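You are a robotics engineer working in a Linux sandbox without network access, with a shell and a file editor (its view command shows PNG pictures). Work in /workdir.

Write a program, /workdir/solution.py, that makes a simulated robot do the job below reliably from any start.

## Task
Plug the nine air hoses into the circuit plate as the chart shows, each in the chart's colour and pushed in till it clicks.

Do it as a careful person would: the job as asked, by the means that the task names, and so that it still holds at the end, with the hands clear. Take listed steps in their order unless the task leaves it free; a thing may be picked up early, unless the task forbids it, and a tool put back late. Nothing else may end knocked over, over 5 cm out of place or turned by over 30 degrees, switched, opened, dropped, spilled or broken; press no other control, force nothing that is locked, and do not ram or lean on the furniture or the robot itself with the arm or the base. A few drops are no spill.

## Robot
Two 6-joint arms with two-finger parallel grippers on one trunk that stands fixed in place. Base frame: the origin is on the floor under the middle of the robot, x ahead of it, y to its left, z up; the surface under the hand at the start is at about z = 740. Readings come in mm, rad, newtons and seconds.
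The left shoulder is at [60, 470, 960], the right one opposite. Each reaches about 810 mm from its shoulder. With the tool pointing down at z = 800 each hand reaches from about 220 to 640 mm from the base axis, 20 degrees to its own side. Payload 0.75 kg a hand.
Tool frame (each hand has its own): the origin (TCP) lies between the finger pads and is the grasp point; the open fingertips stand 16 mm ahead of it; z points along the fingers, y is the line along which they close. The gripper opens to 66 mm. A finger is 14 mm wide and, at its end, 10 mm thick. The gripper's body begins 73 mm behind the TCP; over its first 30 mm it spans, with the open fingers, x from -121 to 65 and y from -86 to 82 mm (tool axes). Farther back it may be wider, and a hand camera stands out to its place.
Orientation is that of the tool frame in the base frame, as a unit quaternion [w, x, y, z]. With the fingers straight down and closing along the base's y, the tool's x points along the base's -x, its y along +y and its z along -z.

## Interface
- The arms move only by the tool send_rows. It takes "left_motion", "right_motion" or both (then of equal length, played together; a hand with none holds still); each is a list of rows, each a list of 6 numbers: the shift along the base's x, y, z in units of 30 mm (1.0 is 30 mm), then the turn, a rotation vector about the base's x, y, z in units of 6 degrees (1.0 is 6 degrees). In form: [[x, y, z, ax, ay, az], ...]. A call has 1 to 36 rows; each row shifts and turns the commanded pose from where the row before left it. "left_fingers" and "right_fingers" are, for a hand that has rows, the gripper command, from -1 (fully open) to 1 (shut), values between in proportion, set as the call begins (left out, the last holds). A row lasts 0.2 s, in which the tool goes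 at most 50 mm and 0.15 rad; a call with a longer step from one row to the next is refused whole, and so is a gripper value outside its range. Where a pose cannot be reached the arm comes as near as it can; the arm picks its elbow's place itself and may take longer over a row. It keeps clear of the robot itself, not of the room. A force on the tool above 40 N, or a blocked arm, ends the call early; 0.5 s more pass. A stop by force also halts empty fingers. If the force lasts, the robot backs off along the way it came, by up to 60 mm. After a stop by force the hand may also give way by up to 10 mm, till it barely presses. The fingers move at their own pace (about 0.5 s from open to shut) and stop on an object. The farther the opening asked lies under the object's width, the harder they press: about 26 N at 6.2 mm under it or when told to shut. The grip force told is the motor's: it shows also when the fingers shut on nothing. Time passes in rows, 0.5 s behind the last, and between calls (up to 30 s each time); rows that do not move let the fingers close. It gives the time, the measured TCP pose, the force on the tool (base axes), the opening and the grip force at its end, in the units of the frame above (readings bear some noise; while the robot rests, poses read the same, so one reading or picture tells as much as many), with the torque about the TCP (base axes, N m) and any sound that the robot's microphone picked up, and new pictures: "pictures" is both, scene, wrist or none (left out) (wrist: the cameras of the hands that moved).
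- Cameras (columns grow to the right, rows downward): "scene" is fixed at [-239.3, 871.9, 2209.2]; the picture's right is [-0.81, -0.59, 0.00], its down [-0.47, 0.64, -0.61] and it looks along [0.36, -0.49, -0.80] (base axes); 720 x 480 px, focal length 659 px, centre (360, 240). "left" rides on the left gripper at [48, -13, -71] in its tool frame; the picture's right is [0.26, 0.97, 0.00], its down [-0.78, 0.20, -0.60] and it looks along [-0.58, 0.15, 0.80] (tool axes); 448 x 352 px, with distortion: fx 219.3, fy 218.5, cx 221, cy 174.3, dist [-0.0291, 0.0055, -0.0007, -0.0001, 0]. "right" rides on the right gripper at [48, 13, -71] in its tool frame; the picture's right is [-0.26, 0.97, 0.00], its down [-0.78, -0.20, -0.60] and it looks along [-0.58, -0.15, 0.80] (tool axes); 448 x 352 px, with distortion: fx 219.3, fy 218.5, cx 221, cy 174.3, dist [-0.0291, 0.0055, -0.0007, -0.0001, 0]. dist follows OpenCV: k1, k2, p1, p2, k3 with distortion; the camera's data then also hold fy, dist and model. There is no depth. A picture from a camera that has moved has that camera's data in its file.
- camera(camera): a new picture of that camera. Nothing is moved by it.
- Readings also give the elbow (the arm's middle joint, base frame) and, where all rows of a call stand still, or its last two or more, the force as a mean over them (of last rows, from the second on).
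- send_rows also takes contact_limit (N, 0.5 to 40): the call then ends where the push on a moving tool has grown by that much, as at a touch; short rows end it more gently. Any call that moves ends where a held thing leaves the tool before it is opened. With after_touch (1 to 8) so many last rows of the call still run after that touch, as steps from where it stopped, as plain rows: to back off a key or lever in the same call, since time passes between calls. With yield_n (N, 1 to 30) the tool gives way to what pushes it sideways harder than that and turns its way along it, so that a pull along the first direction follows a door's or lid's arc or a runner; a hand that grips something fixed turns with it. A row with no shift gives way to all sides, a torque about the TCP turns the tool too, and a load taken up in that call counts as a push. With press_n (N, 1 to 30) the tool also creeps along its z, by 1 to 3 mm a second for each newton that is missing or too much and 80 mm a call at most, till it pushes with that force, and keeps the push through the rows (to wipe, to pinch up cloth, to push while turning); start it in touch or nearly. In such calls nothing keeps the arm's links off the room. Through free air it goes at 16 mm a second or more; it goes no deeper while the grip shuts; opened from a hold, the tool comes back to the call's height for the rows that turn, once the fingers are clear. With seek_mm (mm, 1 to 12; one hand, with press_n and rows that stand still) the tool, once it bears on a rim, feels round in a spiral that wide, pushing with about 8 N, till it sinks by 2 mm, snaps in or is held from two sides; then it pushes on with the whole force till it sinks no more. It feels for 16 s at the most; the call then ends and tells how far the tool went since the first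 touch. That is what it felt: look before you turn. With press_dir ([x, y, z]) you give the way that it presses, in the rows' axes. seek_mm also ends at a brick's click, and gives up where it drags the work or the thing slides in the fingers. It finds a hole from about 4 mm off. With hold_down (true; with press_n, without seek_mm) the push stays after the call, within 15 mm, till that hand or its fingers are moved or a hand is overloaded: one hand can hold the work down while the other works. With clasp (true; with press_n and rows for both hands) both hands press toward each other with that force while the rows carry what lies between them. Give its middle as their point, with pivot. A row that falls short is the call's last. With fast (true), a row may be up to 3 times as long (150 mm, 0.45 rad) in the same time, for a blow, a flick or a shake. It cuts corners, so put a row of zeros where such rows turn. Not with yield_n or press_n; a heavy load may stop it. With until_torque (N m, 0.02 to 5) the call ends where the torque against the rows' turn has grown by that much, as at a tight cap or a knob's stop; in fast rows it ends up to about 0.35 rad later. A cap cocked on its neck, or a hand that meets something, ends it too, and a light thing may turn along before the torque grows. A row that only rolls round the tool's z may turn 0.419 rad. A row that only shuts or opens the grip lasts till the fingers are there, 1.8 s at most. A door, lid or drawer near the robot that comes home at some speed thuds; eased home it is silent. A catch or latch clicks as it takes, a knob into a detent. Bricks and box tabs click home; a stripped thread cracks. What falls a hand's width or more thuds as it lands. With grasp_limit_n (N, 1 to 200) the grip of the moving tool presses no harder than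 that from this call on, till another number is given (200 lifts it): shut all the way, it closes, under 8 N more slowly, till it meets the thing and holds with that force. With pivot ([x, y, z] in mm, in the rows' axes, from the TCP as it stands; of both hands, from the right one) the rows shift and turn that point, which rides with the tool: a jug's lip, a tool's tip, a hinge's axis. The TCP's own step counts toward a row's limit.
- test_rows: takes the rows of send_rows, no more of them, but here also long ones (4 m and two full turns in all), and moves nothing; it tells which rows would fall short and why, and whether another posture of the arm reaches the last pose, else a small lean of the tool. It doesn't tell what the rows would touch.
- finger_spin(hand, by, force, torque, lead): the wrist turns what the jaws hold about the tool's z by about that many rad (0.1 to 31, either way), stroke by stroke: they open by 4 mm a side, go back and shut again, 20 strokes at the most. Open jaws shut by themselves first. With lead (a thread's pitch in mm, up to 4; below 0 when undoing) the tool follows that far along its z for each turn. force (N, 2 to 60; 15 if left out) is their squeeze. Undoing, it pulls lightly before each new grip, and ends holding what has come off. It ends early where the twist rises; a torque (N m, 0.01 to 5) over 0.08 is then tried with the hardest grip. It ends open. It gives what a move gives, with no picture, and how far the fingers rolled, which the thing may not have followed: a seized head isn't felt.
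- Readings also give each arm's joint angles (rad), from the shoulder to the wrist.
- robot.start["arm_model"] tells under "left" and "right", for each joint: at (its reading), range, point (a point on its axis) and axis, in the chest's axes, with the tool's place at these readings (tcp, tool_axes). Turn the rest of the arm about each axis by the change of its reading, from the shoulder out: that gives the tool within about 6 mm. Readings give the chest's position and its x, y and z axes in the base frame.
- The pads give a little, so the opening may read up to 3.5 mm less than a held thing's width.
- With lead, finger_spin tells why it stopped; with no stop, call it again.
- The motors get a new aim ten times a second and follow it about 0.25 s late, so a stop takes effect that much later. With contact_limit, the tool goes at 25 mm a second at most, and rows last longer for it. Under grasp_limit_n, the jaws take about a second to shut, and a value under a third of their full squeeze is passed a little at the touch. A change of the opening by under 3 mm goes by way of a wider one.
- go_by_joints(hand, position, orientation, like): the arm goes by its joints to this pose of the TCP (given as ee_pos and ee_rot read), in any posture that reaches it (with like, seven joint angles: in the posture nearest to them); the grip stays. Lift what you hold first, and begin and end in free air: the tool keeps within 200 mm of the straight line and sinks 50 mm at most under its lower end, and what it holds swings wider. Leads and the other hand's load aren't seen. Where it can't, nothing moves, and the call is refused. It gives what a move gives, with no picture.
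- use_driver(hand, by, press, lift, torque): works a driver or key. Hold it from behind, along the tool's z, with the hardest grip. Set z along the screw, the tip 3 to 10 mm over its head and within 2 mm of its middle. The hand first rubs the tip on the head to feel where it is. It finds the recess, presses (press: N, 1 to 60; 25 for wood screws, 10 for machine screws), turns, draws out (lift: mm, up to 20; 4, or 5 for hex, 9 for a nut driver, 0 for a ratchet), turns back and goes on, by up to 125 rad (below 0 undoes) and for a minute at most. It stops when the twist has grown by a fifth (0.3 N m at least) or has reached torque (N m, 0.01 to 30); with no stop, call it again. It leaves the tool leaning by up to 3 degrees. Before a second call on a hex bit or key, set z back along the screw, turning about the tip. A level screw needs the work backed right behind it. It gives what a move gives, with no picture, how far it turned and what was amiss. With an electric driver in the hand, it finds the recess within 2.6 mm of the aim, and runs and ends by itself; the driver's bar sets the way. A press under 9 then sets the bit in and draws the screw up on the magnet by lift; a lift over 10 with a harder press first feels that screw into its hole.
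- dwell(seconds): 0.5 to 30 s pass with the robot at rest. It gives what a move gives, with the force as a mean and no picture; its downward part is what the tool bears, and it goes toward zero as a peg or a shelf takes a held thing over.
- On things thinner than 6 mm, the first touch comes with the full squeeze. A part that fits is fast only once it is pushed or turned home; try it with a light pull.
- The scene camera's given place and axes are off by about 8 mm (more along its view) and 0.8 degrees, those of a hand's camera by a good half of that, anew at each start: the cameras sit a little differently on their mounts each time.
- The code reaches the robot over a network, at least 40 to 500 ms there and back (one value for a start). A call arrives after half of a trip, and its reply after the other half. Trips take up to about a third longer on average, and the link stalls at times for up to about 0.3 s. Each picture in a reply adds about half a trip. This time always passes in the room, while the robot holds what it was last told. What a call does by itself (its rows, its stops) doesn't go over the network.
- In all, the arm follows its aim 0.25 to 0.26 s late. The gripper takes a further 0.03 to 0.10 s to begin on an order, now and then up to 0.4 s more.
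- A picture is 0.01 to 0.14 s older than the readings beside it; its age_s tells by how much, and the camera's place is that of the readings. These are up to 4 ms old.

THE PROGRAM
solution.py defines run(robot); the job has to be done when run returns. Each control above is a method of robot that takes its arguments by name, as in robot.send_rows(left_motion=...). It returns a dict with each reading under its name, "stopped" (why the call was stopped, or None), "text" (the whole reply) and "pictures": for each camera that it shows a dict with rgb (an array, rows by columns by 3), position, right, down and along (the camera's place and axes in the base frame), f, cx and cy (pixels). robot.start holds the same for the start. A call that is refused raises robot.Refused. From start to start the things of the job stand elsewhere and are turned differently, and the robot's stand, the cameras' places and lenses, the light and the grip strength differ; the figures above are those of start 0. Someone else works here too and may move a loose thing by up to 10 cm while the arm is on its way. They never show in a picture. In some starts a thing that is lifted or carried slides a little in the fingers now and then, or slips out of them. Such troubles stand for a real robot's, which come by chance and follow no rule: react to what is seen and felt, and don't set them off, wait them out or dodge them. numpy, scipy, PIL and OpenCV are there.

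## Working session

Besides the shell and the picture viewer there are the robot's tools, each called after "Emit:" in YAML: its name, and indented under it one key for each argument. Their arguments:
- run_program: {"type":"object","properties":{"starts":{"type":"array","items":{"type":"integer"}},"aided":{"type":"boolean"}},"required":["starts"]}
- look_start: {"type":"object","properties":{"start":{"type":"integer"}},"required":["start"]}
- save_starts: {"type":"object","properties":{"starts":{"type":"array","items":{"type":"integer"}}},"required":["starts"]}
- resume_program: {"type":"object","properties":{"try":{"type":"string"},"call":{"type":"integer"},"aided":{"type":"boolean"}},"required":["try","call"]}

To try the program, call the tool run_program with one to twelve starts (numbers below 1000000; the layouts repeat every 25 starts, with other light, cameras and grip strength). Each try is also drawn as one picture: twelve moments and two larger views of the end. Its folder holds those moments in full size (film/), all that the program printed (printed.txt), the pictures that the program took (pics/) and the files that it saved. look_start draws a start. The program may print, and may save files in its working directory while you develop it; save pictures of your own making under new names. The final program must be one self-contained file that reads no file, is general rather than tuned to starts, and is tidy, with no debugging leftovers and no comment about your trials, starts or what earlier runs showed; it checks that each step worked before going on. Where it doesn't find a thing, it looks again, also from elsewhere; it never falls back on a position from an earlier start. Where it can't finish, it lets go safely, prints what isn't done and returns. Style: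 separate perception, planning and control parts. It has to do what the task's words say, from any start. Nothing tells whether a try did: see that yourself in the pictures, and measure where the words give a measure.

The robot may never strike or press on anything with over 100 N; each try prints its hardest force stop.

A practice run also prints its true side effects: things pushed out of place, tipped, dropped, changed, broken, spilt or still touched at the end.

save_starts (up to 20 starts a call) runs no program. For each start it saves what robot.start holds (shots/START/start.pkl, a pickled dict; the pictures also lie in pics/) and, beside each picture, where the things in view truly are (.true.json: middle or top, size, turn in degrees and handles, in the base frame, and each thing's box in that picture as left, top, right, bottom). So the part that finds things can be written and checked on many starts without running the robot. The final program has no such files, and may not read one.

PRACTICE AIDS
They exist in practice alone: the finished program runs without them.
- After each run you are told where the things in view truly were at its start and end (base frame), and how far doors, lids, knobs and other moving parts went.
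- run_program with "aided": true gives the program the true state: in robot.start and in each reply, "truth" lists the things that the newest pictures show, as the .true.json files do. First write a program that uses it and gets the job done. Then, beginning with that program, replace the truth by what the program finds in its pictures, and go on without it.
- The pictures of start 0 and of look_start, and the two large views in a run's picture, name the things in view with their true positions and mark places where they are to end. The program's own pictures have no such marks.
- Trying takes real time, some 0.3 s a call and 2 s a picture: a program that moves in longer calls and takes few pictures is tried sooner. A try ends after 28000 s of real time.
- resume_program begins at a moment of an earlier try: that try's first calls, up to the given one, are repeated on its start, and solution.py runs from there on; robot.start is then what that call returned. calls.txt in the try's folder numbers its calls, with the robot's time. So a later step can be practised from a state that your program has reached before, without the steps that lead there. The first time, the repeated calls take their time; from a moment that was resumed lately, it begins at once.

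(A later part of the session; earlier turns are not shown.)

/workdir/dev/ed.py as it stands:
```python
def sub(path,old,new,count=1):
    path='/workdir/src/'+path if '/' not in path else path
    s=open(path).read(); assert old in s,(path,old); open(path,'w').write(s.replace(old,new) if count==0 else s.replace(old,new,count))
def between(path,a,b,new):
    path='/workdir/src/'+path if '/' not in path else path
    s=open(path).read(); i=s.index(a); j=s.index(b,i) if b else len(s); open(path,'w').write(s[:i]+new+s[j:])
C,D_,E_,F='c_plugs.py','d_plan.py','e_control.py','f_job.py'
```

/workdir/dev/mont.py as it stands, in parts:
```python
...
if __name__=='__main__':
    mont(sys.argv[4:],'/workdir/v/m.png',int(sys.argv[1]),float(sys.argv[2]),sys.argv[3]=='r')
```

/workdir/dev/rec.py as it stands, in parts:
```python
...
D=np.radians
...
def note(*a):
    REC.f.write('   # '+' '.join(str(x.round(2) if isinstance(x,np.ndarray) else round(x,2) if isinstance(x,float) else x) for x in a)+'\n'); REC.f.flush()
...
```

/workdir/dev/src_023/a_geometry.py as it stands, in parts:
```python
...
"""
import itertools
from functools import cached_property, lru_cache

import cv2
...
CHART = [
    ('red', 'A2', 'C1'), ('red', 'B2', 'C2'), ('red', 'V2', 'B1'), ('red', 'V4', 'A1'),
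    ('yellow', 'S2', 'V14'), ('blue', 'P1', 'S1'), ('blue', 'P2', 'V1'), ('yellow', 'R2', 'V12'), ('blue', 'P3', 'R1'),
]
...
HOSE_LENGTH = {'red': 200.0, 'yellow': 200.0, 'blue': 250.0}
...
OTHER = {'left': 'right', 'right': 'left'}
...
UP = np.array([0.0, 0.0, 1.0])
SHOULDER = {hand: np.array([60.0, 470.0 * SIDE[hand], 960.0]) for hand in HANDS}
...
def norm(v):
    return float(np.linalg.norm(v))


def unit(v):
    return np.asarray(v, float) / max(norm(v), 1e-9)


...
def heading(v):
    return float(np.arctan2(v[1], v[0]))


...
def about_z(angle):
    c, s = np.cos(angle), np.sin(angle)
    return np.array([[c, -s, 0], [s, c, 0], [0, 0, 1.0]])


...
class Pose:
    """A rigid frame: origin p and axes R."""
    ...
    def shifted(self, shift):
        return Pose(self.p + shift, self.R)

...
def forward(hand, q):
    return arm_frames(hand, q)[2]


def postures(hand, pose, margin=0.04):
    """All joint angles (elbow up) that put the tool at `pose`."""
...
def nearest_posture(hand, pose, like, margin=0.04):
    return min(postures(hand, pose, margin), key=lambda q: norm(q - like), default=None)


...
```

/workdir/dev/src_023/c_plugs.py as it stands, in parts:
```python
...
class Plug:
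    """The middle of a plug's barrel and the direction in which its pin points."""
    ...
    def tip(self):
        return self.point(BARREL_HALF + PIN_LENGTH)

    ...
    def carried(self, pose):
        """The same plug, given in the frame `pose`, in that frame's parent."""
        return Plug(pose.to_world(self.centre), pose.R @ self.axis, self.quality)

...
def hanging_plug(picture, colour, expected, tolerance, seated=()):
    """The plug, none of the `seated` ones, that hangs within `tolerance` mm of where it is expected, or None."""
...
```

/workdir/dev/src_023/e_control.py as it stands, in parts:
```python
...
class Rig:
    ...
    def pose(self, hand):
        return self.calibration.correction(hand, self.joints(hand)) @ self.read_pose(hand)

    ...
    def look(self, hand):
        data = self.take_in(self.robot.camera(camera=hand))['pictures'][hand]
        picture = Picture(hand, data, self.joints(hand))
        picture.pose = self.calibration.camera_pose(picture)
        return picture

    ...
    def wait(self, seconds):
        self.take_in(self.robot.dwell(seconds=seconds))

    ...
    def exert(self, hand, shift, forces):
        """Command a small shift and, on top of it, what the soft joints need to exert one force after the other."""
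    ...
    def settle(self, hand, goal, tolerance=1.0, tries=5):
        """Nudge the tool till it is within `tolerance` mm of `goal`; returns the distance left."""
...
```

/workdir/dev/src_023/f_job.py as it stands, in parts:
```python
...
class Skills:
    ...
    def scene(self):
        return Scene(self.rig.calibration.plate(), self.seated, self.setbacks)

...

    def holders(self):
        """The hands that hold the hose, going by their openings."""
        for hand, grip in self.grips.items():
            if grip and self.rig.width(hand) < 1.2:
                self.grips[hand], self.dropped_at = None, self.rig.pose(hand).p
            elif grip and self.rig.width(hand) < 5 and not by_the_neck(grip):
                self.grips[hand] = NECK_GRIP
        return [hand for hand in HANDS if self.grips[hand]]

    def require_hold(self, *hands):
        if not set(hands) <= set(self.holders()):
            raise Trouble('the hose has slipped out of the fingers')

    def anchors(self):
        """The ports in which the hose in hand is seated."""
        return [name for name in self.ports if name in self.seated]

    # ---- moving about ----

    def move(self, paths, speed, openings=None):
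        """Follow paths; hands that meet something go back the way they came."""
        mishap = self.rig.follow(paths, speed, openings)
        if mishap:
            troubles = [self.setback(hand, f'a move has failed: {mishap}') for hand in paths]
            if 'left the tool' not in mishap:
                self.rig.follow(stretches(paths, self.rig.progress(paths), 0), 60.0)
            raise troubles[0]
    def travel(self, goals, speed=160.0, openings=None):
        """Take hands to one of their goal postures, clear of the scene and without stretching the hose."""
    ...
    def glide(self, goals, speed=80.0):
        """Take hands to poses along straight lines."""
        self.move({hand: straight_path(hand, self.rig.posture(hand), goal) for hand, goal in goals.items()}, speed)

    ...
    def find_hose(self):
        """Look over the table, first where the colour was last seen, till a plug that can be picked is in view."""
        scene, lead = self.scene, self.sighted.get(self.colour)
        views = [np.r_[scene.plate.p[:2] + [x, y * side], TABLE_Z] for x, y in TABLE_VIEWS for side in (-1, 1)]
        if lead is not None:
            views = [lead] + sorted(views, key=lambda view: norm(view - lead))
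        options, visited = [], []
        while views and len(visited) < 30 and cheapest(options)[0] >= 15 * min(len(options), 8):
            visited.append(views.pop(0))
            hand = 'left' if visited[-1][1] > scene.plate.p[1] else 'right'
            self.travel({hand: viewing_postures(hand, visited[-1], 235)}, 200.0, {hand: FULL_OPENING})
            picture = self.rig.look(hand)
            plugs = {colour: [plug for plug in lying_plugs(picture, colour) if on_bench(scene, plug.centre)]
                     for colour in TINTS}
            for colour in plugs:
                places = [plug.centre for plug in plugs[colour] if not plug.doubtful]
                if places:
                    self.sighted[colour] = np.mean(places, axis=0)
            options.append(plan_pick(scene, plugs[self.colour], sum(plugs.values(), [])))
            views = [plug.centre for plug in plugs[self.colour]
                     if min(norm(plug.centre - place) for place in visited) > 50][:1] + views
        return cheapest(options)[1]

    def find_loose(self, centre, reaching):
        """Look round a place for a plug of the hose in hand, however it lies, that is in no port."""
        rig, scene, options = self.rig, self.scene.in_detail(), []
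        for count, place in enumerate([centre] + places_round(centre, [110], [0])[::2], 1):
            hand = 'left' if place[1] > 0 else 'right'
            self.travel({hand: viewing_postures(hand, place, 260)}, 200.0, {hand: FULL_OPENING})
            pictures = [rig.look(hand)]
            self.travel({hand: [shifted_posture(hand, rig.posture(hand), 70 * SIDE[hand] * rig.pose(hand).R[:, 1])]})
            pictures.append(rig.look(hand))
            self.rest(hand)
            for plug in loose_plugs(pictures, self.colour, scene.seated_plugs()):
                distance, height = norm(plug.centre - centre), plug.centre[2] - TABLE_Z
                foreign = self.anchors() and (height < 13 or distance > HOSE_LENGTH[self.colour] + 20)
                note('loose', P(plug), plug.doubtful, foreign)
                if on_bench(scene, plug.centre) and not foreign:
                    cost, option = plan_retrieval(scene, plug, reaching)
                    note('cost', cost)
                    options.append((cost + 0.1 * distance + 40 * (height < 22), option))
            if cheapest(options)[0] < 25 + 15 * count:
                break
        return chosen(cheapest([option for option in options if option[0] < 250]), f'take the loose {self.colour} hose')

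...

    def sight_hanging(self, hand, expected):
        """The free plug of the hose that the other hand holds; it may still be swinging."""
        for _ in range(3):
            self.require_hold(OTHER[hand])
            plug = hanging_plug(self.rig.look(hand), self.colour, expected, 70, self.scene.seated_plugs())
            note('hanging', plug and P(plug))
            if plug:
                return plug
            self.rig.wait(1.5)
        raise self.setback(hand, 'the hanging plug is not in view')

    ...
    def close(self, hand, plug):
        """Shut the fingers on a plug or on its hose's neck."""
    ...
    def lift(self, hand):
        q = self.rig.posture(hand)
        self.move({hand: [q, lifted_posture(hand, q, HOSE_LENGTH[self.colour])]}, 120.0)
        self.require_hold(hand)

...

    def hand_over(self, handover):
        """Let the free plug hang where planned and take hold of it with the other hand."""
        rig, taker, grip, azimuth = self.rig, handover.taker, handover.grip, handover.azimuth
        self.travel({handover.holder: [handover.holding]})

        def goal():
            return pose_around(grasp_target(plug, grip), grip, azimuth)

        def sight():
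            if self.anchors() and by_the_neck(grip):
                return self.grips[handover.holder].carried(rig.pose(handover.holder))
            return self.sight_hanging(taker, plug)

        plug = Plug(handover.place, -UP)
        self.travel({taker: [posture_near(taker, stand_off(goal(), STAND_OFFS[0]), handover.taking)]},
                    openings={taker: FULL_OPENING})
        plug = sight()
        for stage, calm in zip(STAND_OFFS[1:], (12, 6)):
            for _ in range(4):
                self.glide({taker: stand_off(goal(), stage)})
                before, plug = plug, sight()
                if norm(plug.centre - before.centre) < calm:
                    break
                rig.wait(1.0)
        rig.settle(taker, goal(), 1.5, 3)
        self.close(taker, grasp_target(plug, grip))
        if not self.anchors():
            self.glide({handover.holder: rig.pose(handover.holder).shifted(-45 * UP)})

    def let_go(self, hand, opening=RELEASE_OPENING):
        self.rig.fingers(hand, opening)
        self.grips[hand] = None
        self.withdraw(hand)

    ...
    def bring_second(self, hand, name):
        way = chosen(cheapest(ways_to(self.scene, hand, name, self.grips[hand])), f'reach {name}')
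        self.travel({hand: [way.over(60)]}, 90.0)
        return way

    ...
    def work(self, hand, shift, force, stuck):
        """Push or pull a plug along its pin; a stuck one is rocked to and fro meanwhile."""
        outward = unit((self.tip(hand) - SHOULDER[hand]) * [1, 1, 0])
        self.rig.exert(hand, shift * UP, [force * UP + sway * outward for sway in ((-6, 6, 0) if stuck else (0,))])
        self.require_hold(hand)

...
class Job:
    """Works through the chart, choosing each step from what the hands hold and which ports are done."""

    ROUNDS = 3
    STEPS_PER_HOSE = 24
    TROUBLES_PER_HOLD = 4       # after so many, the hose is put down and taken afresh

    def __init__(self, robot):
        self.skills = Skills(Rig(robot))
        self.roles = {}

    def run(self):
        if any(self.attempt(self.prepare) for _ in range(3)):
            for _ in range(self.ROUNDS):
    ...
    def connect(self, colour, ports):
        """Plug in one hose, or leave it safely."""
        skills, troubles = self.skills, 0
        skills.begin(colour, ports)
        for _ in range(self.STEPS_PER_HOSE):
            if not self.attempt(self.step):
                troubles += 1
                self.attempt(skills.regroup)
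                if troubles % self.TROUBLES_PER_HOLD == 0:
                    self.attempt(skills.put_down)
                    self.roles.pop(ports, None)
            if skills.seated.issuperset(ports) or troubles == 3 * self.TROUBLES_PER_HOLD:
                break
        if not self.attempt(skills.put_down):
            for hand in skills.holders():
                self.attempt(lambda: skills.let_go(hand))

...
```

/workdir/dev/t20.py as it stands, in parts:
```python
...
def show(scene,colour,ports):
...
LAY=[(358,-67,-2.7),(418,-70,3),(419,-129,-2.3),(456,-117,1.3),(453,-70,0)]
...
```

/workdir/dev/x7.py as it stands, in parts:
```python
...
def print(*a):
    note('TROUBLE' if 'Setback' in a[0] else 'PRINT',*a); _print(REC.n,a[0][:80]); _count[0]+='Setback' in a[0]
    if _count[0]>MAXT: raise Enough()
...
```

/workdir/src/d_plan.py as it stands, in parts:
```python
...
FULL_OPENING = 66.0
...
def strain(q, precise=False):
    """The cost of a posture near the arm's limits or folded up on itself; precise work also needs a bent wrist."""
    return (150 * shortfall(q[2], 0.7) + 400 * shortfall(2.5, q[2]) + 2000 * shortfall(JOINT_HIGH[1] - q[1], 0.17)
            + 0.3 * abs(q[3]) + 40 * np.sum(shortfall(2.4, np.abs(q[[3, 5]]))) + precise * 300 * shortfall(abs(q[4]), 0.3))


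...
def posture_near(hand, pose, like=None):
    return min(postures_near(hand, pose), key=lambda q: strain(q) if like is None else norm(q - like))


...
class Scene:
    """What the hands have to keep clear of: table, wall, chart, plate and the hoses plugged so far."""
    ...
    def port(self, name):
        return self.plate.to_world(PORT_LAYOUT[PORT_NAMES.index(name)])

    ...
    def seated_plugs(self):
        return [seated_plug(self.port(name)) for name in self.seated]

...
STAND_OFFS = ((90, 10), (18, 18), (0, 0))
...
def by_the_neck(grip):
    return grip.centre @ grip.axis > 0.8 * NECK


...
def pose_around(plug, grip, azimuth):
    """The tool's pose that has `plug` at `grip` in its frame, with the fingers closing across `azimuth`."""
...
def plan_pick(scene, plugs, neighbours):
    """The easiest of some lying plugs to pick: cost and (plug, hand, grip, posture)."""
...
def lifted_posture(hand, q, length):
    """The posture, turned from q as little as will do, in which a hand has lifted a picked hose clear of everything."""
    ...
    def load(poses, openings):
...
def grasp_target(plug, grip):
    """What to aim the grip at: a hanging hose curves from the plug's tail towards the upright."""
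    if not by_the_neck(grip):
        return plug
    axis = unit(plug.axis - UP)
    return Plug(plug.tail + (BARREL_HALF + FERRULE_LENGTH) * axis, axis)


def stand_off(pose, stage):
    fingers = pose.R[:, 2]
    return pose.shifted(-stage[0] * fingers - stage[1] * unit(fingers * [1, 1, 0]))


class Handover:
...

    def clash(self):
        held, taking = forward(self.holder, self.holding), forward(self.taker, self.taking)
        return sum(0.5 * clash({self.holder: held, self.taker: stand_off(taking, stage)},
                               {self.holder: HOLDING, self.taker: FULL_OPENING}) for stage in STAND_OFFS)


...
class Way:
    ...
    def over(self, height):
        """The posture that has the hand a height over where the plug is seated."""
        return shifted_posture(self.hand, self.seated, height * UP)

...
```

```bash
cd /workdir && cat dev/t30.py
```

```text
exec(open('/workdir/dev/t20.py').read().split("if __name__")[0])
x,y,yaw=LAY[int(sys.argv[1])]; G=grip_at([1.5,0,9.5],D(float(sys.argv[2]))); plate=Pose([x,y,792.5],about_z(D(yaw)))
@lru_cache(None)
def wc(seated,hand,name):
    w=ways_to(Scene(plate,seated),hand,name,G); return (w[0][0],np.degrees(w[0][1].azimuth)) if w else (999,0)
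def hose(done,i):
    seated=frozenset(p for j in done for p in CHART[j][1:]); best=[]
    for (a,b),(h,k) in itertools.product(itertools.permutations(CHART[i][1:]),itertools.product(HANDS,repeat=2)):
        A,B=wc(seated,h,a),wc(seated|{a},k,b); best.append((A[0]+B[0]+6*(h==k),f'{h[0]}:{a}({A[1]:.0f},{A[0]:.0f}) {k[0]}:{b}({B[1]:.0f},{B[0]:.0f})'))
    return min(best)
res=[]
for perm in itertools.permutations(range(4,9)):
    done=[0,1,2,3]; tot=0; txt=[]
    for i in perm: c,t=hose(tuple(sorted(done)),i); tot+=c; txt.append(t); done.append(i)
    res.append((tot,perm,txt))
res.sort(); pickle.dump(res,open(f'dev/order_{sys.argv[1]}_{sys.argv[2]}.pkl','wb'))
for r in res[:5]: print(round(r[0]),r[1],' | '.join(r[2]))
```

```bash
cd /workdir && export OMP_NUM_THREADS=1 OPENBLAS_NUM_THREADS=1 && cat > dev/t51.py <<'EOF'
exec(open('/workdir/dev/t20.py').read().split("if __name__")[0])
for L in sys.argv[1]:
    x,y,yaw=LAY[int(L)]; plate=Pose([x,y,792.5],about_z(D(yaw))); T={}
    for n in range(5):
        for done in itertools.combinations(range(4,9),n):
            sc=Scene(plate,[p for j in (0,1,2,3)+done for p in CHART[j][1:]])
            for i in set(range(4,9))-set(done):
                T[frozenset(done),i]=show(sc,CHART[i][0],CHART[i][1:])
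    pickle.dump(T,open(f'dev/order2_{L}.pkl','wb'))
EOF
(timeout 560 python3 dev/t51.py 0 & timeout 560 python3 dev/t51.py 2; wait); ls dev/order2*
```

```text
ls: cannot access 'dev/order2*': No such file or directory
```

```bash
cd /workdir && export OMP_NUM_THREADS=1 OPENBLAS_NUM_THREADS=1 && (nohup python3 dev/t51.py 01 >/tmp/o1 2>&1 &) ; (nohup python3 dev/t51.py 23 >/tmp/o2 2>&1 &); sleep 5; cat src/b_ports.py
```

```text
# =============================================================================
# Perception: pictures, ports and self-calibration
# =============================================================================

TINTS = {'red': (2, 0.60), 'yellow': (47, 0.72), 'blue': (216, 0.55)}     # hue and saturation
_TURN = np.linspace(0, 2 * np.pi, 24, endpoint=False)
CIRCLE = np.c_[np.cos(_TURN), np.sin(_TURN), np.zeros_like(_TURN)]


class Picture:
    """A hand camera's picture. `pose` is the best estimate of where it was taken."""

    def __init__(self, hand, data, joints):
        self.hand = hand
        self.joints = joints
        self.rgb = np.asarray(data['rgb'])
        self.size = np.array(self.rgb.shape[1::-1])
        self.focal = np.array([data['f'], data.get('fy', data['f'])], float)
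        self.centre = np.array([data['cx'], data['cy']], float)
        self.distortion = np.array(data.get('dist', np.zeros(5)), float)
        axes = np.array([data['right'], data['down'], data['along']], float).T
        self.reported = Pose(data['position'], rotation(rotation_vector(axes)))
        self.pose = self.reported
        self._purity = {}

    def project(self, points, pose=None):
        local = (pose or self.pose).to_local(points)
        x, y = np.moveaxis(local[..., :2] / np.maximum(local[..., 2:], 1e-3), -1, 0)
        k1, k2, p1, p2, _ = self.distortion
        r2 = np.minimum(x * x + y * y, 4.0)
        radial = 1 + k1 * r2 + k2 * r2 * r2
        bent = np.stack([x * radial + 2 * p1 * x * y + p2 * (r2 + 2 * x * x),
                         y * radial + 2 * p2 * x * y + p1 * (r2 + 2 * y * y)], -1)
        return bent * self.focal + self.centre

    def rays(self, pixels):
        """Directions through pixels, scaled to unit depth."""
        plain = (np.array(pixels, float).reshape(-1, 1, 2) - self.centre) / self.focal
        plain = cv2.undistortPoints(plain, np.eye(3), self.distortion).reshape(-1, 2)
        return np.c_[plain, np.ones(len(plain))] @ self.pose.R.T

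    def on_level(self, pixels, z):
        rays = self.rays(pixels)
        return self.pose.p + rays * ((z - self.pose.p[2]) / np.minimum(rays[:, 2:], -1e-3))

    def depth(self, points):
        return self.pose.to_local(points)[..., 2]

    def shows(self, points, border=4):
        pixels = self.project(points)
        inside = np.all((pixels > border) & (pixels < self.size - 1 - border), axis=-1)
        return inside & (self.depth(points) > 30)

    @cached_property
    def colours(self):
        """The picture with its colour cast removed; most of the room is grey."""
        image = self.rgb.astype(np.float32)
        lit = image[::4, ::4].reshape(-1, 3)
        lit = lit[(lit.mean(1) > 45) & (lit.max(1) < 245)]
        if len(lit) < 100:
            return image
        tint = lit / lit.mean(1, keepdims=True)
        spread = np.abs(tint - 1).max(1)
        grey = tint[spread <= max(0.2, np.percentile(spread, 10))]
        return image / np.median(grey, axis=0)

    @cached_property
    def brightness(self):
        return np.ascontiguousarray(self.colours[..., :2].mean(2))

    @cached_property
    def brass(self):
        return np.clip(self.brightness - self.colours[..., 2], 0, None)

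    def purity(self, colour):
        """Per pixel, how much it has of a hose's colour: about 1 on it and 0 off it."""
        if colour not in self._purity:
            hue, saturation = TINTS[colour]
            top, bottom = self.colours.max(2), self.colours.min(2)
            hues = cv2.cvtColor(self.colours / 255, cv2.COLOR_RGB2HSV)[..., 0]
            off = np.abs((hues - hue + 180) % 360 - 180)
            self._purity[colour] = np.clip((top - bottom - 5) / (top + 5) / saturation, 0, 1) * np.clip(
                (24 - off) / 10, 0, 1)
        return self._purity[colour]


def sample(image, pixels):
    """Interpolated values of an image at an array of pixels."""
    flat = np.asarray(pixels, np.float32).reshape(-1, 1, 2)
    values = cv2.remap(image, flat, None, cv2.INTER_LINEAR, borderMode=cv2.BORDER_REPLICATE)
    return values.reshape(np.shape(pixels)[:-1] + image.shape[2:])


def paint(shapes, centre, half):
    """Antialiased patch of convex shapes (pixel outlines with a value each)."""
    fine = 4
    patch = np.zeros(((2 * half + 1) * fine,) * 2, np.uint8)
    for outline, value in shapes:
        hull = cv2.convexHull(outline.astype(np.float32))[:, 0]
        corners = np.round(((hull - centre + half + 0.5) * fine - 0.5) * 16).astype(np.int32)
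        cv2.fillConvexPoly(patch, corners, value, cv2.LINE_8, 4)
    return cv2.resize(patch.astype(np.float32) / 255, (2 * half + 1,) * 2, interpolation=cv2.INTER_AREA)


def match_template(image, template, weight, centre, radius):
    """Best weighted correlation within `radius` pixels of `centre`: pixel and score."""
    side = template.shape[0] + 2 * radius
    window = cv2.getRectSubPix(image, (side, side), (float(centre[0]), float(centre[1])))
    weight = weight / weight.sum()
    template = cv2.GaussianBlur(template, (0, 0), 0.8)
    template = template - (template * weight).sum()
    template /= np.sqrt((template * template * weight).sum()) + 1e-6

    def correlate(values, kernel):
        return cv2.matchTemplate(values, kernel.astype(np.float32), cv2.TM_CCORR)

    variance = correlate(window * window, weight) - correlate(window, weight) ** 2
    score = correlate(window, template * weight) / np.sqrt(np.maximum(variance, 0) + 9)
    row, column = np.unravel_index(score.argmax(), score.shape)
    if not (0 < row < 2 * radius and 0 < column < 2 * radius):
        return np.array(centre), 0.0
    offset = [0.5 * (a - c) / (a - 2 * b + c - 1e-9)
              for a, b, c in (score[row, column - 1:column + 2], score[row - 1:row + 2, column])]
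    return centre + np.array([column, row]) + offset - radius, float(score[row, column])


def find_port(picture, place, tolerance):
    """The pixel of the empty port expected within `tolerance` mm of `place`, or None."""
    sight = picture.pose.p - place
    if not picture.shows(place) or norm(sight) > 420 or unit(sight)[2] < 0.2:
        return None

    def ring(radius, height=0.0):
        return picture.project(place + radius * CIRCLE + height * UP)

    centre = picture.project(place)
    body = np.vstack([ring(8), ring(8, -6.5)])
    half = int(np.abs(body - centre).max() * 1.3 + 3)
    if half > 70:
        return None
    radius = int(tolerance * picture.focal[0] / picture.depth(place) + 2)
    collar, collar_score = match_template(
        picture.brass, paint([(body, 200), (ring(8), 255), (ring(3.9, 0.3), 0)], centre, half),
        paint([(np.vstack([ring(10.5, 1.5), ring(10.5, -8)]), 255)], centre, half), centre, radius)
    if collar_score < 0.72:
        return None
    hole, hole_score = match_template(
        picture.brightness, paint([(ring(8), 255), (ring(3.2, 0.3), 0)], centre, half),
        paint([(ring(6), 255)], centre, half), collar, 3)
    return hole if hole_score > 0.6 and norm(hole - collar) < 1.8 else None


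def guess_plate_poses(picture, port_z):
    """Likely poses of the plate, best first, from the brass spots in one picture."""
    mask = (picture.brass > np.maximum(14, 0.2 * picture.brightness)).astype(np.uint8)
    mask = cv2.morphologyEx(mask, cv2.MORPH_CLOSE, np.ones((3, 3), np.uint8))
    _, _, stats, centres = cv2.connectedComponentsWithStats(mask)
    if len(centres) < 5:
        return []
    spots = picture.on_level(centres[1:], port_z - 2)
    depth = picture.depth(spots)
    area = stats[1:, cv2.CC_STAT_AREA] * (depth / picture.focal[0]) ** 2
    keep = (area > 70) & (area < 600) & (depth < 450)
    spots, pixels = spots[keep], centres[1:][keep]
    guesses = {}
    for spot, port, yaw in itertools.product(spots, PORT_LAYOUT, np.radians(np.arange(-16, 17, 4))):
        plate = Pose(spot - about_z(yaw) @ port, about_z(yaw))
        gaps = np.linalg.norm(plate.to_world(PORT_LAYOUT)[:, None] - spots, axis=2)
        close = np.flatnonzero(gaps.min(1) < 14)
        if len(close) >= 5:
            guesses[tuple(close), tuple(gaps.argmin(1)[close])] = plate
    poses = []
    for ports, matches in sorted(guesses, key=lambda pairs: -len(pairs[0]))[:8]:
        plate, layout = guesses[ports, matches], PORT_LAYOUT[list(ports)] - 2 * UP
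        step = robust_fit(lambda x: (picture.project(plate.moved(x).to_world(layout))
                                     - pixels[list(matches)]).ravel() / 2, [25] * 3 + [0.1] * 3)
        poses.append(plate.moved(step))
    return poses


def find_ports(picture, plate, tolerance, skip=()):
    """Pixels of the empty ports, by their index in the layout."""
    pixels = {index: find_port(picture, place, tolerance)
              for index, place in enumerate(plate.to_world(PORT_LAYOUT)) if PORT_NAMES[index] not in skip}
    return {index: pixel for index, pixel in pixels.items() if pixel is not None}


class Calibration:
    """Estimates the plate's pose, the joints' zero errors and the cameras' seats from the ports."""

    ARM = {'left': 4, 'right': 16}      # where an arm's 6 joint and 6 seat values begin
    ARM_SPREAD = [0.012, 0.012, 0.012, 0.04, 0.03, 0.04, 3.0, 3.0, 5.0, 0.007, 0.007, 0.007]
    SPREAD = np.array([300.0, 300.0, 1.0, 0.2] + ARM_SPREAD * 2)
    MEAN = np.r_[400.0, -80.0, TABLE_Z + PORT_HEIGHT, np.zeros(25)]
    VIEW_NOISE = np.array([0.5] * 3 + [0.002] * 3)
    PIXEL_NOISE = 0.35

    def __init__(self):
        self.values = self.MEAN.copy()
        self.sightings = []
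        self.terms = []

    def plate(self, values=None):
        values = self.values if values is None else values
        return Pose(values[:3], about_z(values[3]))

    def port(self, name):
        return self.plate().to_world(PORT_LAYOUT[PORT_NAMES.index(name)])

    def joint_errors(self, hand):
        return self.values[self.ARM[hand]:][:6]

    def correction(self, hand, joints, values=None):
        """The rigid motion from where the readings put the hand to where it is."""
        errors = (self.values if values is None else values)[self.ARM[hand]:][:6]
        return forward(hand, joints + errors) @ forward(hand, joints).inverse()

    def camera_pose(self, picture, values=None):
        values = self.values if values is None else values
        seat = values[self.ARM[picture.hand] + 6:][:6]
        return (self.correction(picture.hand, picture.joints, values) @ picture.reported
                @ Pose(seat[:3], rotation(seat[3:])))

    def search(self, picture):
        """Learn from a picture without knowing where the plate is. True if it was found."""
        picture.pose = self.camera_pose(picture)
        options = [find_ports(picture, plate, 5) for plate in guess_plate_poses(picture, self.values[2])]
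        found = max(options, key=len, default={})
        if len(found) < 6:
            return False
        self.sightings.append((picture, found))
        self.refit()
        return True

    def learn(self, picture, tolerance=5, skip=()):
        """Learn from the ports that a picture shows near their expected places."""
        picture.pose = self.camera_pose(picture)
        found = find_ports(picture, self.plate(), tolerance, skip)
        if len(found) >= 2:
            self.sightings.append((picture, found))
            self.terms.append(self._linearise(picture, found))
            self._solve()
            picture.pose = self.camera_pose(picture)
        return found

    def port_as_seen(self, picture, name, skip=()):
        """A port's place in the frame of one picture, and whether the picture shows the port empty."""
        found = find_ports(picture, self.plate(), 3, skip)
        if not found:
            return self.port(name), False
        places, seen = self.plate().to_world(PORT_LAYOUT[list(found)]), np.array(list(found.values()))
        step = robust_fit(lambda x: (picture.project(places, picture.pose.moved(x)) - seen).ravel() / self.PIXEL_NOISE,
                          self.VIEW_NOISE * 1.5, 3)
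        place = picture.pose.to_world(picture.pose.moved(step).to_local(self.port(name)))
        return place, PORT_NAMES.index(name) in found

    def refit(self):
        for _ in range(4):
            self.terms = [self._linearise(*sighting) for sighting in self.sightings]
            self._solve()

    def _linearise(self, picture, found):
        layout, seen = PORT_LAYOUT[list(found)], np.array(list(found.values())).ravel()

        def pixels(x):
            camera = self.camera_pose(picture, x[:-6]).moved(x[-6:])
            return picture.project(self.plate(x).to_world(layout), camera).ravel()

        x = np.r_[self.values, np.zeros(6)]
        slopes = derivative(pixels, x, 1e-5)
        J, view = slopes[:, :-6], slopes[:, -6:] * self.VIEW_NOISE
        error = seen - pixels(x)
        loose = view * 100
        stray = error - loose @ np.linalg.solve(loose.T @ loose + np.eye(6), loose.T @ error)
        noise = self.PIXEL_NOISE ** 2 + np.maximum(np.abs(stray) - 0.5, 0) ** 2 * 4
        weight = np.linalg.inv(view @ view.T + np.diag(noise))
        return J.T @ weight @ J, J.T @ weight @ (error + J @ self.values)

    def _solve(self):
        matrix = np.diag(self.SPREAD ** -2) + sum(term[0] for term in self.terms)
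        vector = self.MEAN * self.SPREAD ** -2 + sum(term[1] for term in self.terms)
        self.values = np.linalg.solve(matrix, vector)
```

```bash
cd /workdir && cat > /tmp/e2.py <<'EOF'
exec(open('dev/ed.py').read())
sub('a_geometry.py',"import itertools\n","import itertools\nfrom contextlib import contextmanager\n")
sub(F,'''    def holders(self):
''','''    @contextmanager
    def planned(self, postures):
        """Should the enclosed step fail, its hands' planned postures count as setbacks too."""
        try:
            yield
        except Trouble:
            self.setbacks += [(hand, forward(hand, q)) for hand, q in postures.items()]
            raise

    def holders(self):
''')
sub(F,'''    def sight_hanging(self, hand, expected):
        """The free plug of the hose that the other hand holds; it may still be swinging."""
        for _ in range(3):
            self.require_hold(OTHER[hand])
            plug = hanging_plug(self.rig.look(hand), self.colour, expected, 70, self.scene.seated_plugs())
''','''    def sight_hanging(self, hand, expected):
        """The free plug of the hose that the other hand holds; it may still be swinging."""
        tolerance = min(28 + 4 * len(self.setbacks), 70) if self.anchors() else 70
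        for _ in range(3):
            self.require_hold(OTHER[hand])
            plug = hanging_plug(self.rig.look(hand), self.colour, expected, tolerance, self.scene.seated_plugs())
''')
sub(F,'''        self.move({hand: [q, lifted_posture(hand, q, HOSE_LENGTH[self.colour])]}, 120.0)
''','''        self.travel({hand: [lifted_posture(hand, q, HOSE_LENGTH[self.colour])]})
''')
between(F,"    def hand_over(self, handover):","    def let_go(",'''    def hand_over(self, handover):
        """Let the free plug hang where planned and take hold of it with the other hand."""
        rig, holder, taker, grip = self.rig, handover.holder, handover.taker, handover.grip

        def goal():
            return pose_around(grasp_target(plug, grip), grip, handover.azimuth)

        def sight(expected):
            return expected if self.anchors() and by_the_neck(grip) else self.sight_hanging(taker, expected)

        with self.planned({holder: handover.holding, taker: handover.taking}):
            self.travel({holder: [handover.holding]})
            plug = self.grips[holder].carried(rig.pose(holder)) if self.anchors() else Plug(handover.place, -UP)
            self.travel({taker: [posture_near(taker, stand_off(goal(), STAND_OFFS[0]), handover.taking)]},
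                        openings={taker: FULL_OPENING})
            plug = sight(plug)
            if not self.anchors() and not handover.suits(goal()):
                note('SHIFT', handover.place - plug.centre)
                self.glide({holder: rig.pose(holder).shifted(handover.place - plug.centre)}, 30.0)
                plug = sight(Plug(handover.place, plug.axis))
            for stage, calm in zip(STAND_OFFS[1:], (12, 6)):
                for _ in range(4):
                    self.glide({taker: stand_off(goal(), stage)})
                    before, plug = plug, sight(plug)
                    if norm(plug.centre - before.centre) < calm:
                        break
                    rig.wait(1.0)
            rig.settle(taker, goal(), 1.5, 3)
            self.close(taker, grasp_target(plug, grip))
        if not self.anchors():
            self.glide({holder: rig.pose(holder).shifted(-45 * UP)})

''')
sub(D_,'''    def clash(self):
        held, taking''','''    def suits(self, pose):
        """Whether the taker reaches a pose about as easily as the planned one."""
        q = nearest_posture(self.taker, pose, self.taking)
        return q is not None and strain(q, True) < strain(self.taking, True) + 4

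    def clash(self):
        held, taking''')
sub(F,"self.travel({hand: [way.over(60)]}, 90.0)","self.travel({hand: [way.over(90)]}, 90.0)")
sub(F,'''        """Push or pull a plug along its pin; a stuck one is rocked to and fro meanwhile."""
        outward = unit((self.tip(hand) - SHOULDER[hand]) * [1, 1, 0])
        self.rig.exert(hand, shift * UP, [force * UP + sway * outward for sway in ((-6, 6, 0) if stuck else (0,))])
''','''        """Push or pull a plug along its pin; a stuck one is rocked to all sides meanwhile."""
        sways = 6.0 * np.array([(-1, 0, 0), (1, 0, 0), (0, -1, 0), (0, 1, 0)] * stuck + [(0, 0, 0)])
        self.rig.exert(hand, shift * UP, force * UP + sways @ about_z(heading(self.rig.pose(hand).R[:, 2])).T)
''')
sub(F,"                if troubles % self.TROUBLES_PER_HOLD == 0:\n","                if troubles % self.TROUBLES_PER_HOLD == 0 and not skills.anchors():\n")
sub(F,"after so many, the hose is put down and taken afresh","after so many, a hose that is in no port is put down and taken afresh")
EOF
python3 /tmp/e2.py; ls shots | head -3; python3 - <<'EOF'
import json,glob
for f in sorted(glob.glob('/workdir/shots/0/pics/*scene*.true.json')+glob.glob('/workdir/shots/0/*scene*.true.json'))[:1]:
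    d=json.load(open(f)); print(f); 
    for t in (d if isinstance(d,list) else d.get('things',d)): print(str(t)[:150])
EOF
```

```text
0
1
10
/workdir/shots/0/pics/000_scene.true.json
{'name': 'air hose', 'centre': [443.0, 358.0, 743.0], 'corners': [[319.0, 352.0, 747.0], [568.0, 364.0, 747.0], [568.0, 364.0, 747.0], [319.0, 352.0, 
{'name': 'hose plug', 'centre': [298.0, 351.0, 747.0], 'size': [14.0, 14.0, 45.0], 'yaw': -87.0, 'tilt': 90, 'foot_top_z': [740.0, 754.0], 'box': [301
{'name': 'hose plug', 'centre': [588.0, 365.0, 747.0], 'size': [14.0, 14.0, 45.0], 'yaw': -87.0, 'tilt': 90, 'foot_top_z': [740.0, 754.0], 'box': [213
{'name': 'air hose', 'centre': [397.0, 312.0, 743.0], 'corners': [[272.0, 308.0, 747.0], [522.0, 315.0, 747.0], [522.0, 315.0, 747.0], [272.0, 308.0, 
{'name': 'hose plug', 'centre': [252.0, 307.0, 747.0], 'size': [14.0, 14.0, 45.0], 'yaw': -88.0, 'tilt': 90, 'foot_top_z': [740.0, 754.0], 'box': [327
{'name': 'hose plug', 'centre': [542.0, 316.0, 747.0], 'size': [14.0, 14.0, 45.0], 'yaw': -88.0, 'tilt': 90, 'foot_top_z': [740.0, 754.0], 'box': [239
{'name': 'air hose', 'centre': [457.0, 256.0, 743.0], 'corners': [[580.0, 232.0, 747.0], [580.0, 232.0, 747.0], [334.0, 280.0, 747.0], [334.0, 280.0, 
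{'name': 'hose plug', 'centre': [315.0, 284.0, 747.0], 'size': [14.0, 14.0, 45.0], 'yaw': -101.0, 'tilt': 90, 'foot_top_z': [740.0, 754.0], 'box': [31
{'name': 'hose plug', 'centre': [600.0, 228.0, 747.0], 'size': [14.0, 14.0, 45.0], 'yaw': -101.0, 'tilt': 90, 'foot_top_z': [740.0, 754.0], 'box': [24
{'name': 'air hose', 'centre': [395.0, 214.0, 743.0], 'corners': [[295.0, 212.0, 747.0], [495.0, 216.0, 747.0], [495.0, 216.0, 747.0], [295.0, 212.0, 
{'name': 'hose plug', 'centre': [275.0, 211.0, 747.0], 'size': [14.0, 14.0, 45.0], 'yaw': -89.0, 'tilt': 90, 'foot_top_z': [740.0, 754.0]}
{'name': 'hose plug', 'centre': [515.0, 217.0, 747.0], 'size': [14.0, 14.0, 45.0], 'yaw': -89.0, 'tilt': 90, 'foot_top_z': [740.0, 754.0], 'box': [272
{'name': 'air hose', 'centre': [395.0, 175.0, 743.0], 'corners': [[295.0, 176.0, 747.0], [495.0, 175.0, 747.0], [495.0, 175.0, 747.0], [295.0, 176.0, 
{'name': 'hose plug', 'centre': [274.0, 176.0, 747.0], 'size': [14.0, 14.0, 45.0], 'yaw': -90.0, 'tilt': 90, 'foot_top_z': [740.0, 754.0]}
{'name': 'hose plug', 'centre': [515.0, 175.0, 747.0], 'size': [14.0, 14.0, 45.0], 'yaw': -90.0, 'tilt': 90, 'foot_top_z': [740.0, 754.0], 'box': [282
{'name': 'air hose', 'centre': [363.0, -332.0, 743.0], 'corners': [[263.0, -335.0, 747.0], [463.0, -329.0, 747.0], [463.0, -329.0, 747.0], [263.0, -33
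```

```bash
cd /workdir && python3 - <<'EOF'
import json,glob,collections
for s in sorted(glob.glob('/workdir/shots/*'),key=lambda s:int(s.split('/')[-1])):
    for f in glob.glob(s+'/pics/*scene*.true.json'):
        d=json.load(open(f)); d=d if isinstance(d,list) else d.get('things',d)
        print(s.split('/')[-1],dict(collections.Counter(t['name'] for t in d)))
EOF
```

```text
0 {'air hose': 6, 'hose plug': 10}
1 {'air hose': 6, 'hose plug': 10}
2 {'air hose': 6, 'hose plug': 10}
3 {'air hose': 6, 'hose plug': 10}
4 {'air hose': 6, 'hose plug': 10}
5 {'air hose': 6, 'hose plug': 10}
6 {'air hose': 6, 'hose plug': 10}
7 {'air hose': 6, 'hose plug': 10}
8 {'air hose': 6, 'hose plug': 10}
9 {'air hose': 6, 'hose plug': 10}
10 {'air hose': 6, 'hose plug': 10}
11 {'air hose': 6, 'hose plug': 10}
12 {'air hose': 6, 'hose plug': 10}
13 {'air hose': 6, 'hose plug': 10}
14 {'air hose': 6, 'hose plug': 10}
15 {'air hose': 6, 'hose plug': 10}
16 {'air hose': 6, 'hose plug': 10}
17 {'air hose': 6, 'hose plug': 10}
18 {'air hose': 6, 'hose plug': 10}
19 {'air hose': 6, 'hose plug': 10}
20 {'air hose': 6, 'hose plug': 10}
21 {'air hose': 6, 'hose plug': 10}
22 {'air hose': 6, 'hose plug': 10}
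23 {'air hose': 6, 'hose plug': 10}
24 {'air hose': 6, 'hose plug': 10}
```

View /workdir/start0/pics/000_scene.png

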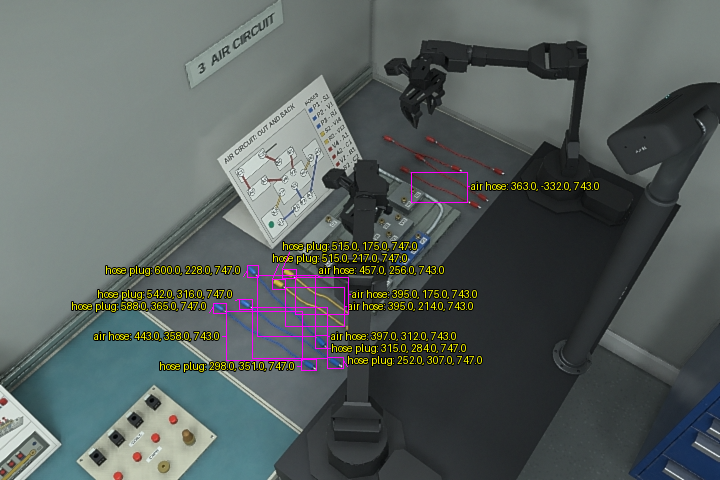

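```bash
cd /workdir && cat > dev/t52.py <<'EOF'
import cv2,glob,numpy as np
ref=cv2.imread('/workdir/shots/0/pics/000_scene.png')
sift=cv2.SIFT_create(4000,contrastThreshold=0.02)
S=3
def up(im): return cv2.resize(im,None,fx=S,fy=S,interpolation=cv2.INTER_CUBIC)
R=up(ref); m=np.zeros(R.shape[:2],np.uint8)
quad=np.float32([[217,157],[321,76],[366,160],[271,244]])*S
cv2.fillConvexPoly(m,quad.astype(np.int32),255)
k0,d0=sift.detectAndCompute(R,m)
W,H=390,290
Hq=cv2.getPerspectiveTransform(quad,np.float32([[0,0],[W,0],[W,H],[0,H]]))
out=[]
for s in range(25):
    im=up(cv2.imread(f'/workdir/shots/{s}/pics/000_scene.png'))
    k,d=sift.detectAndCompute(im,None)
    ms=[a for a,b in cv2.BFMatcher().knnMatch(d0,d,k=2) if a.distance<0.8*b.distance]
    M,inl=cv2.findHomography(np.float32([k[a.trainIdx].pt for a in ms]),np.float32([k0[a.queryIdx].pt for a in ms]),cv2.RANSAC,4)
    w=cv2.warpPerspective(im,Hq@M,(W,H)); cv2.putText(w,f'{s}',(4,H-6),0,0.7,(0,0,255),2); out.append(w)
cv2.imwrite('/workdir/v/m.png',np.vstack([np.hstack(out[i*5:i*5+5]) for i in range(5)]))
EOF
python3 dev/t52.py
```

```text
(no output)
```

View /workdir/v/m.png

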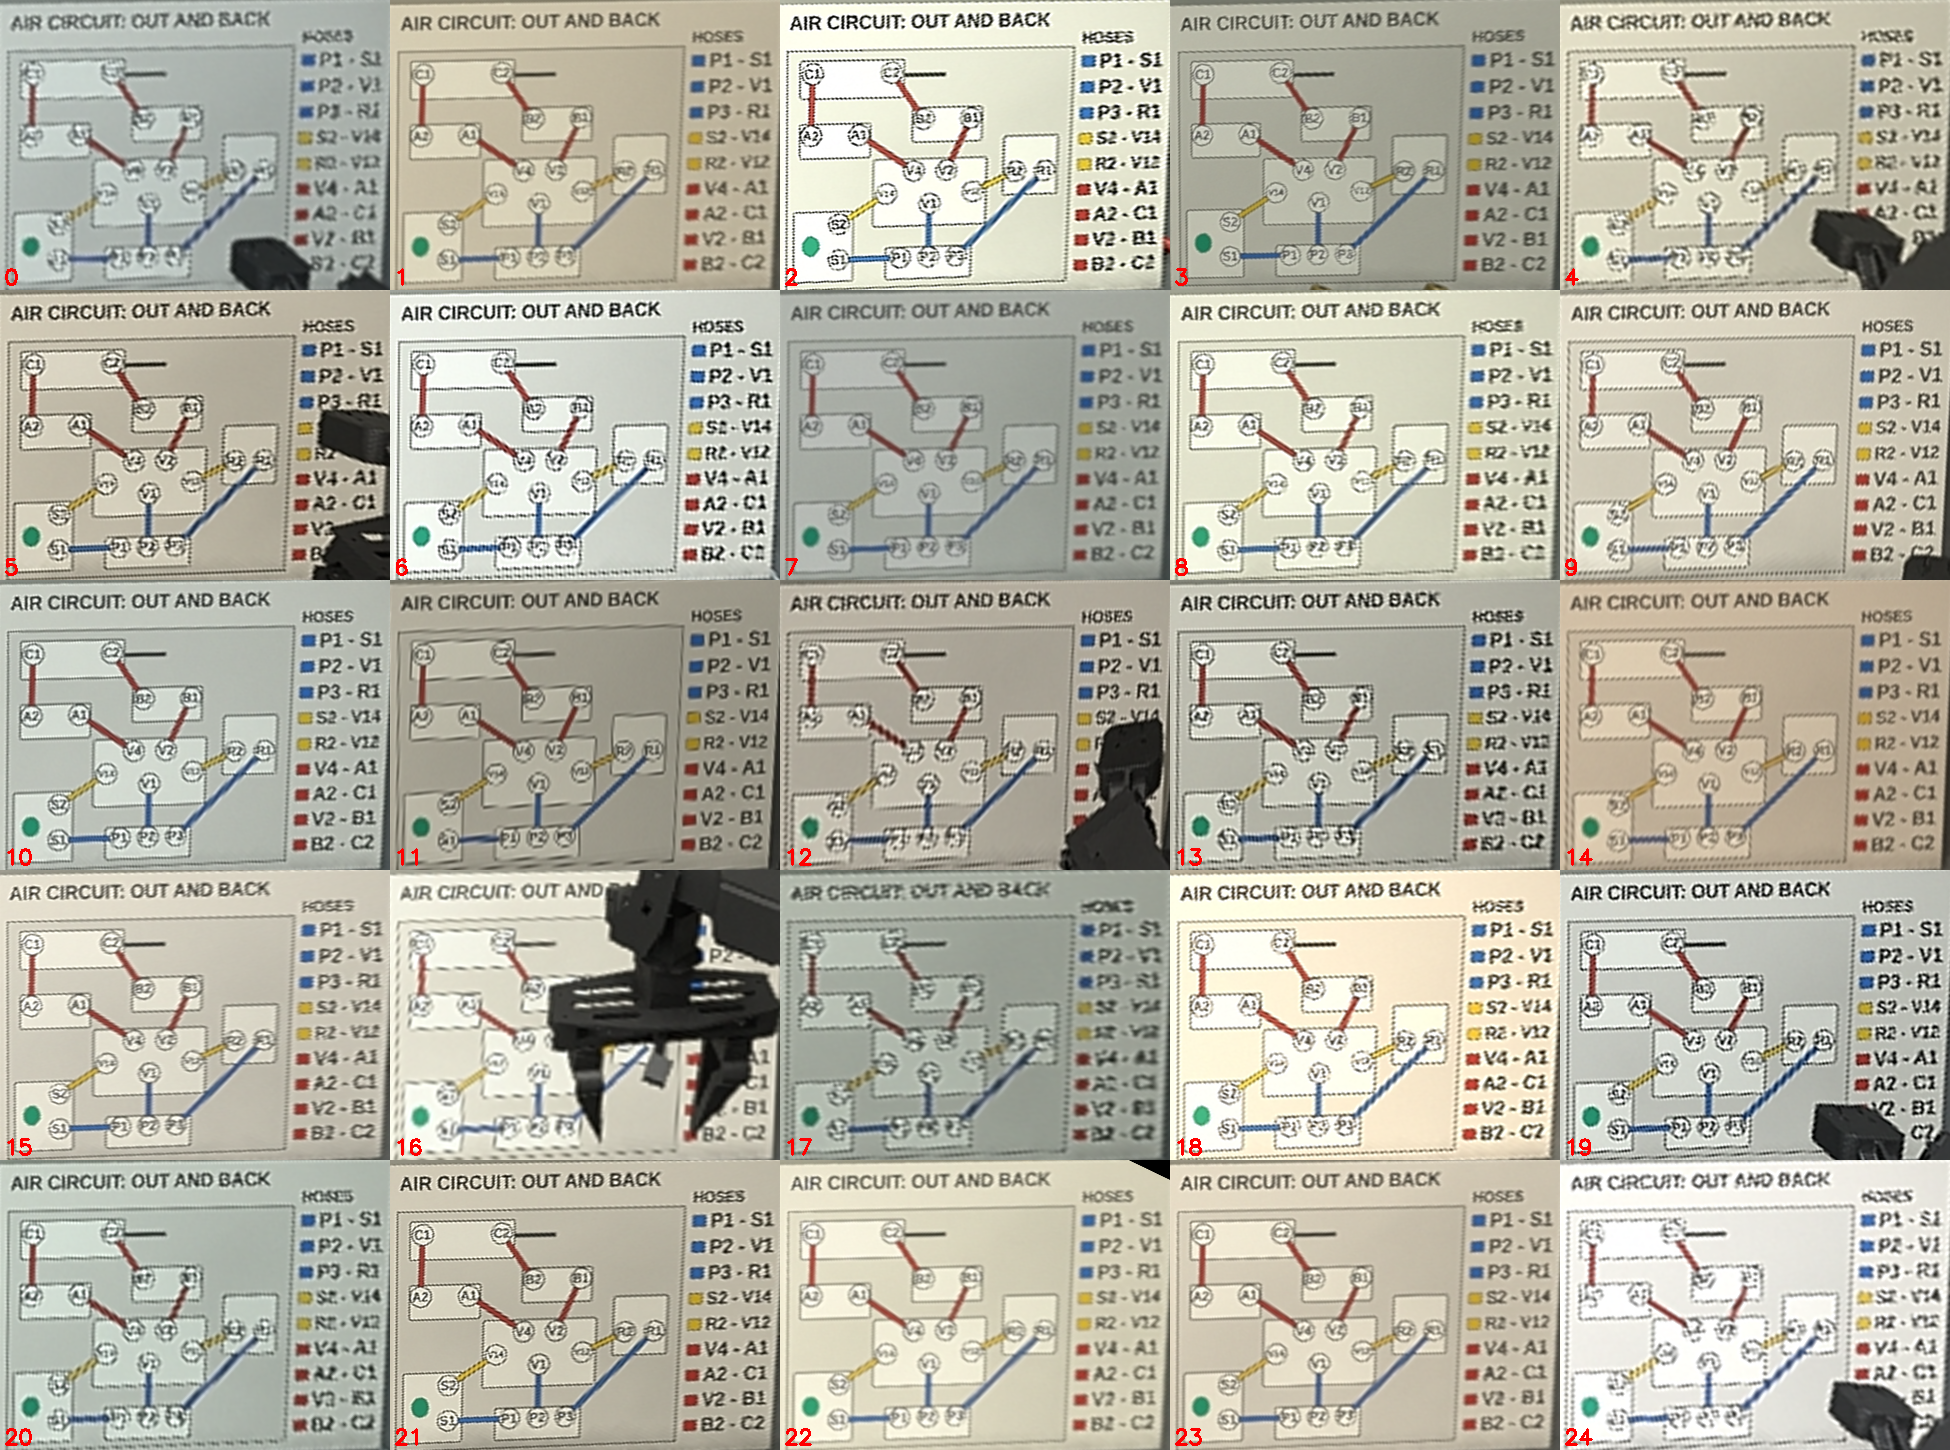

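```bash
cd /workdir && cat > /tmp/e3.py <<'EOF'
exec(open('dev/ed.py').read())
sub(F,'''    # ---- moving about ----
''','''    def rivals(self):
        """For each other unfinished hose of the colour in hand, the ports in which it is seated."""
        return [self.seated.intersection(ports) for colour, *ports in CHART
                if colour == self.colour and tuple(ports) != self.ports and not self.seated.issuperset(ports)]

    # ---- moving about ----
''')
sub(F,"foreign = self.anchors() and (height < 13 or distance > HOSE_LENGTH[self.colour] + 20)",
      "foreign = self.anchors() and (height < 13 and self.rivals() or distance > HOSE_LENGTH[self.colour] + 45)")
sub(F,'''            options.append(plan_pick(scene, plugs[self.colour], sum(plugs.values(), [])))
''','''            free = [plug for plug in plugs[self.colour]
                    if all(norm(plug.tail - scene.port(name)) > HOSE_LENGTH[self.colour] for name in set().union(*self.rivals()))]
            options.append(plan_pick(scene, free, sum(plugs.values(), [])))
''')
EOF
python3 /tmp/e3.py; sleep 420; ls dev/order2*; cat /tmp/o1 /tmp/o2
```

```text
dev/order2_2.pkl
```

```bash
cd /workdir && cat > dev/t53.py <<'EOF'
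import pickle,itertools,glob
N={4:'S2V14',5:'P1S1',6:'P2V1',7:'R2V12',8:'P3R1'}
Ts={f[-5]:pickle.load(open(f,'rb')) for f in sorted(glob.glob('dev/order2_*.pkl'))}
res=[]
for perm in itertools.permutations(range(4,9)):
    rows={L:[T[frozenset(perm[:k]),i] for k,i in enumerate(perm)] for L,T in Ts.items()}
    res.append((sum(c for r in rows.values() for c,_ in r),perm,rows))
res.sort(key=lambda r:r[0])
for tot,perm,rows in res[:10]:
    print(round(tot),[N[i] for i in perm],{L:[f"{c:.0f}{'n'*('neck' in s)}" for c,s in r] for L,r in rows.items()})
for L,r in res[0][2].items():
    for c,s in r: print(L,s)
EOF
sleep 120; python3 dev/t53.py
```

```text
62 ['R2V12', 'P3R1', 'P2V1', 'S2V14', 'P1S1'] {'2': ['38n', '4', '6', '9', '5']}
65 ['R2V12', 'S2V14', 'P3R1', 'P2V1', 'P1S1'] {'2': ['38n', '5', '4', '12', '5']}
65 ['R2V12', 'P3R1', 'S2V14', 'P2V1', 'P1S1'] {'2': ['38n', '4', '5', '12', '5']}
65 ['S2V14', 'R2V12', 'P3R1', 'P2V1', 'P1S1'] {'2': ['5', '38n', '4', '12', '5']}
85 ['R2V12', 'S2V14', 'P2V1', 'P3R1', 'P1S1'] {'2': ['38n', '5', '6', '31n', '5']}
86 ['S2V14', 'R2V12', 'P2V1', 'P3R1', 'P1S1'] {'2': ['5', '38n', '6', '31n', '5']}
86 ['R2V12', 'S2V14', 'P2V1', 'P1S1', 'P3R1'] {'2': ['38n', '5', '6', '5', '32n']}
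87 ['S2V14', 'R2V12', 'P2V1', 'P1S1', 'P3R1'] {'2': ['5', '38n', '6', '5', '32n']}
88 ['R2V12', 'P2V1', 'P3R1', 'S2V14', 'P1S1'] {'2': ['38n', '5', '31n', '9', '5']}
88 ['R2V12', 'P2V1', 'S2V14', 'P3R1', 'P1S1'] {'2': ['38n', '5', '9', '31n', '5']}
2   38 r:V12 az  32 sh0.43 q4-0.55 h 29 s 20 | r:R2  az 130 sh0.86 q4 1.55 h 46 s 37 | wait [-32.  58. 100.] az-70 t2.4 neck 19 [-38.  65.  68.] az25
2    4 r:R1  az 123 sh0.79 q4 1.48 h 19 s 29 | l:P3  az -40 sh1.02 q4 0.51 h 62 s 41 | wait [-62. 110. 125.] az-70 t3.3
2    6 l:V1  az -40 sh0.97 q4 0.38 h 16 s 22 | r:P2  az -20 sh0.66 q4 1.12 h 10 s 20 | wait [  2. -66. 150.] az110 t4.0
2    9 l:V14 az -40 sh0.83 q4-0.28 h 29 s  7 | r:S2  az -20 sh1.06 q4 1.34 h 49 s 31 | wait [ 32. -58. 150.] az110 t3.6
2    5 r:P1  az -12 sh0.70 q4 1.08 h 10 s -0 | l:S1  az -55 sh0.58 q4-0.35 h 14 s 19 | wait [ -2. 126. 100.] az-70 t7.1
```

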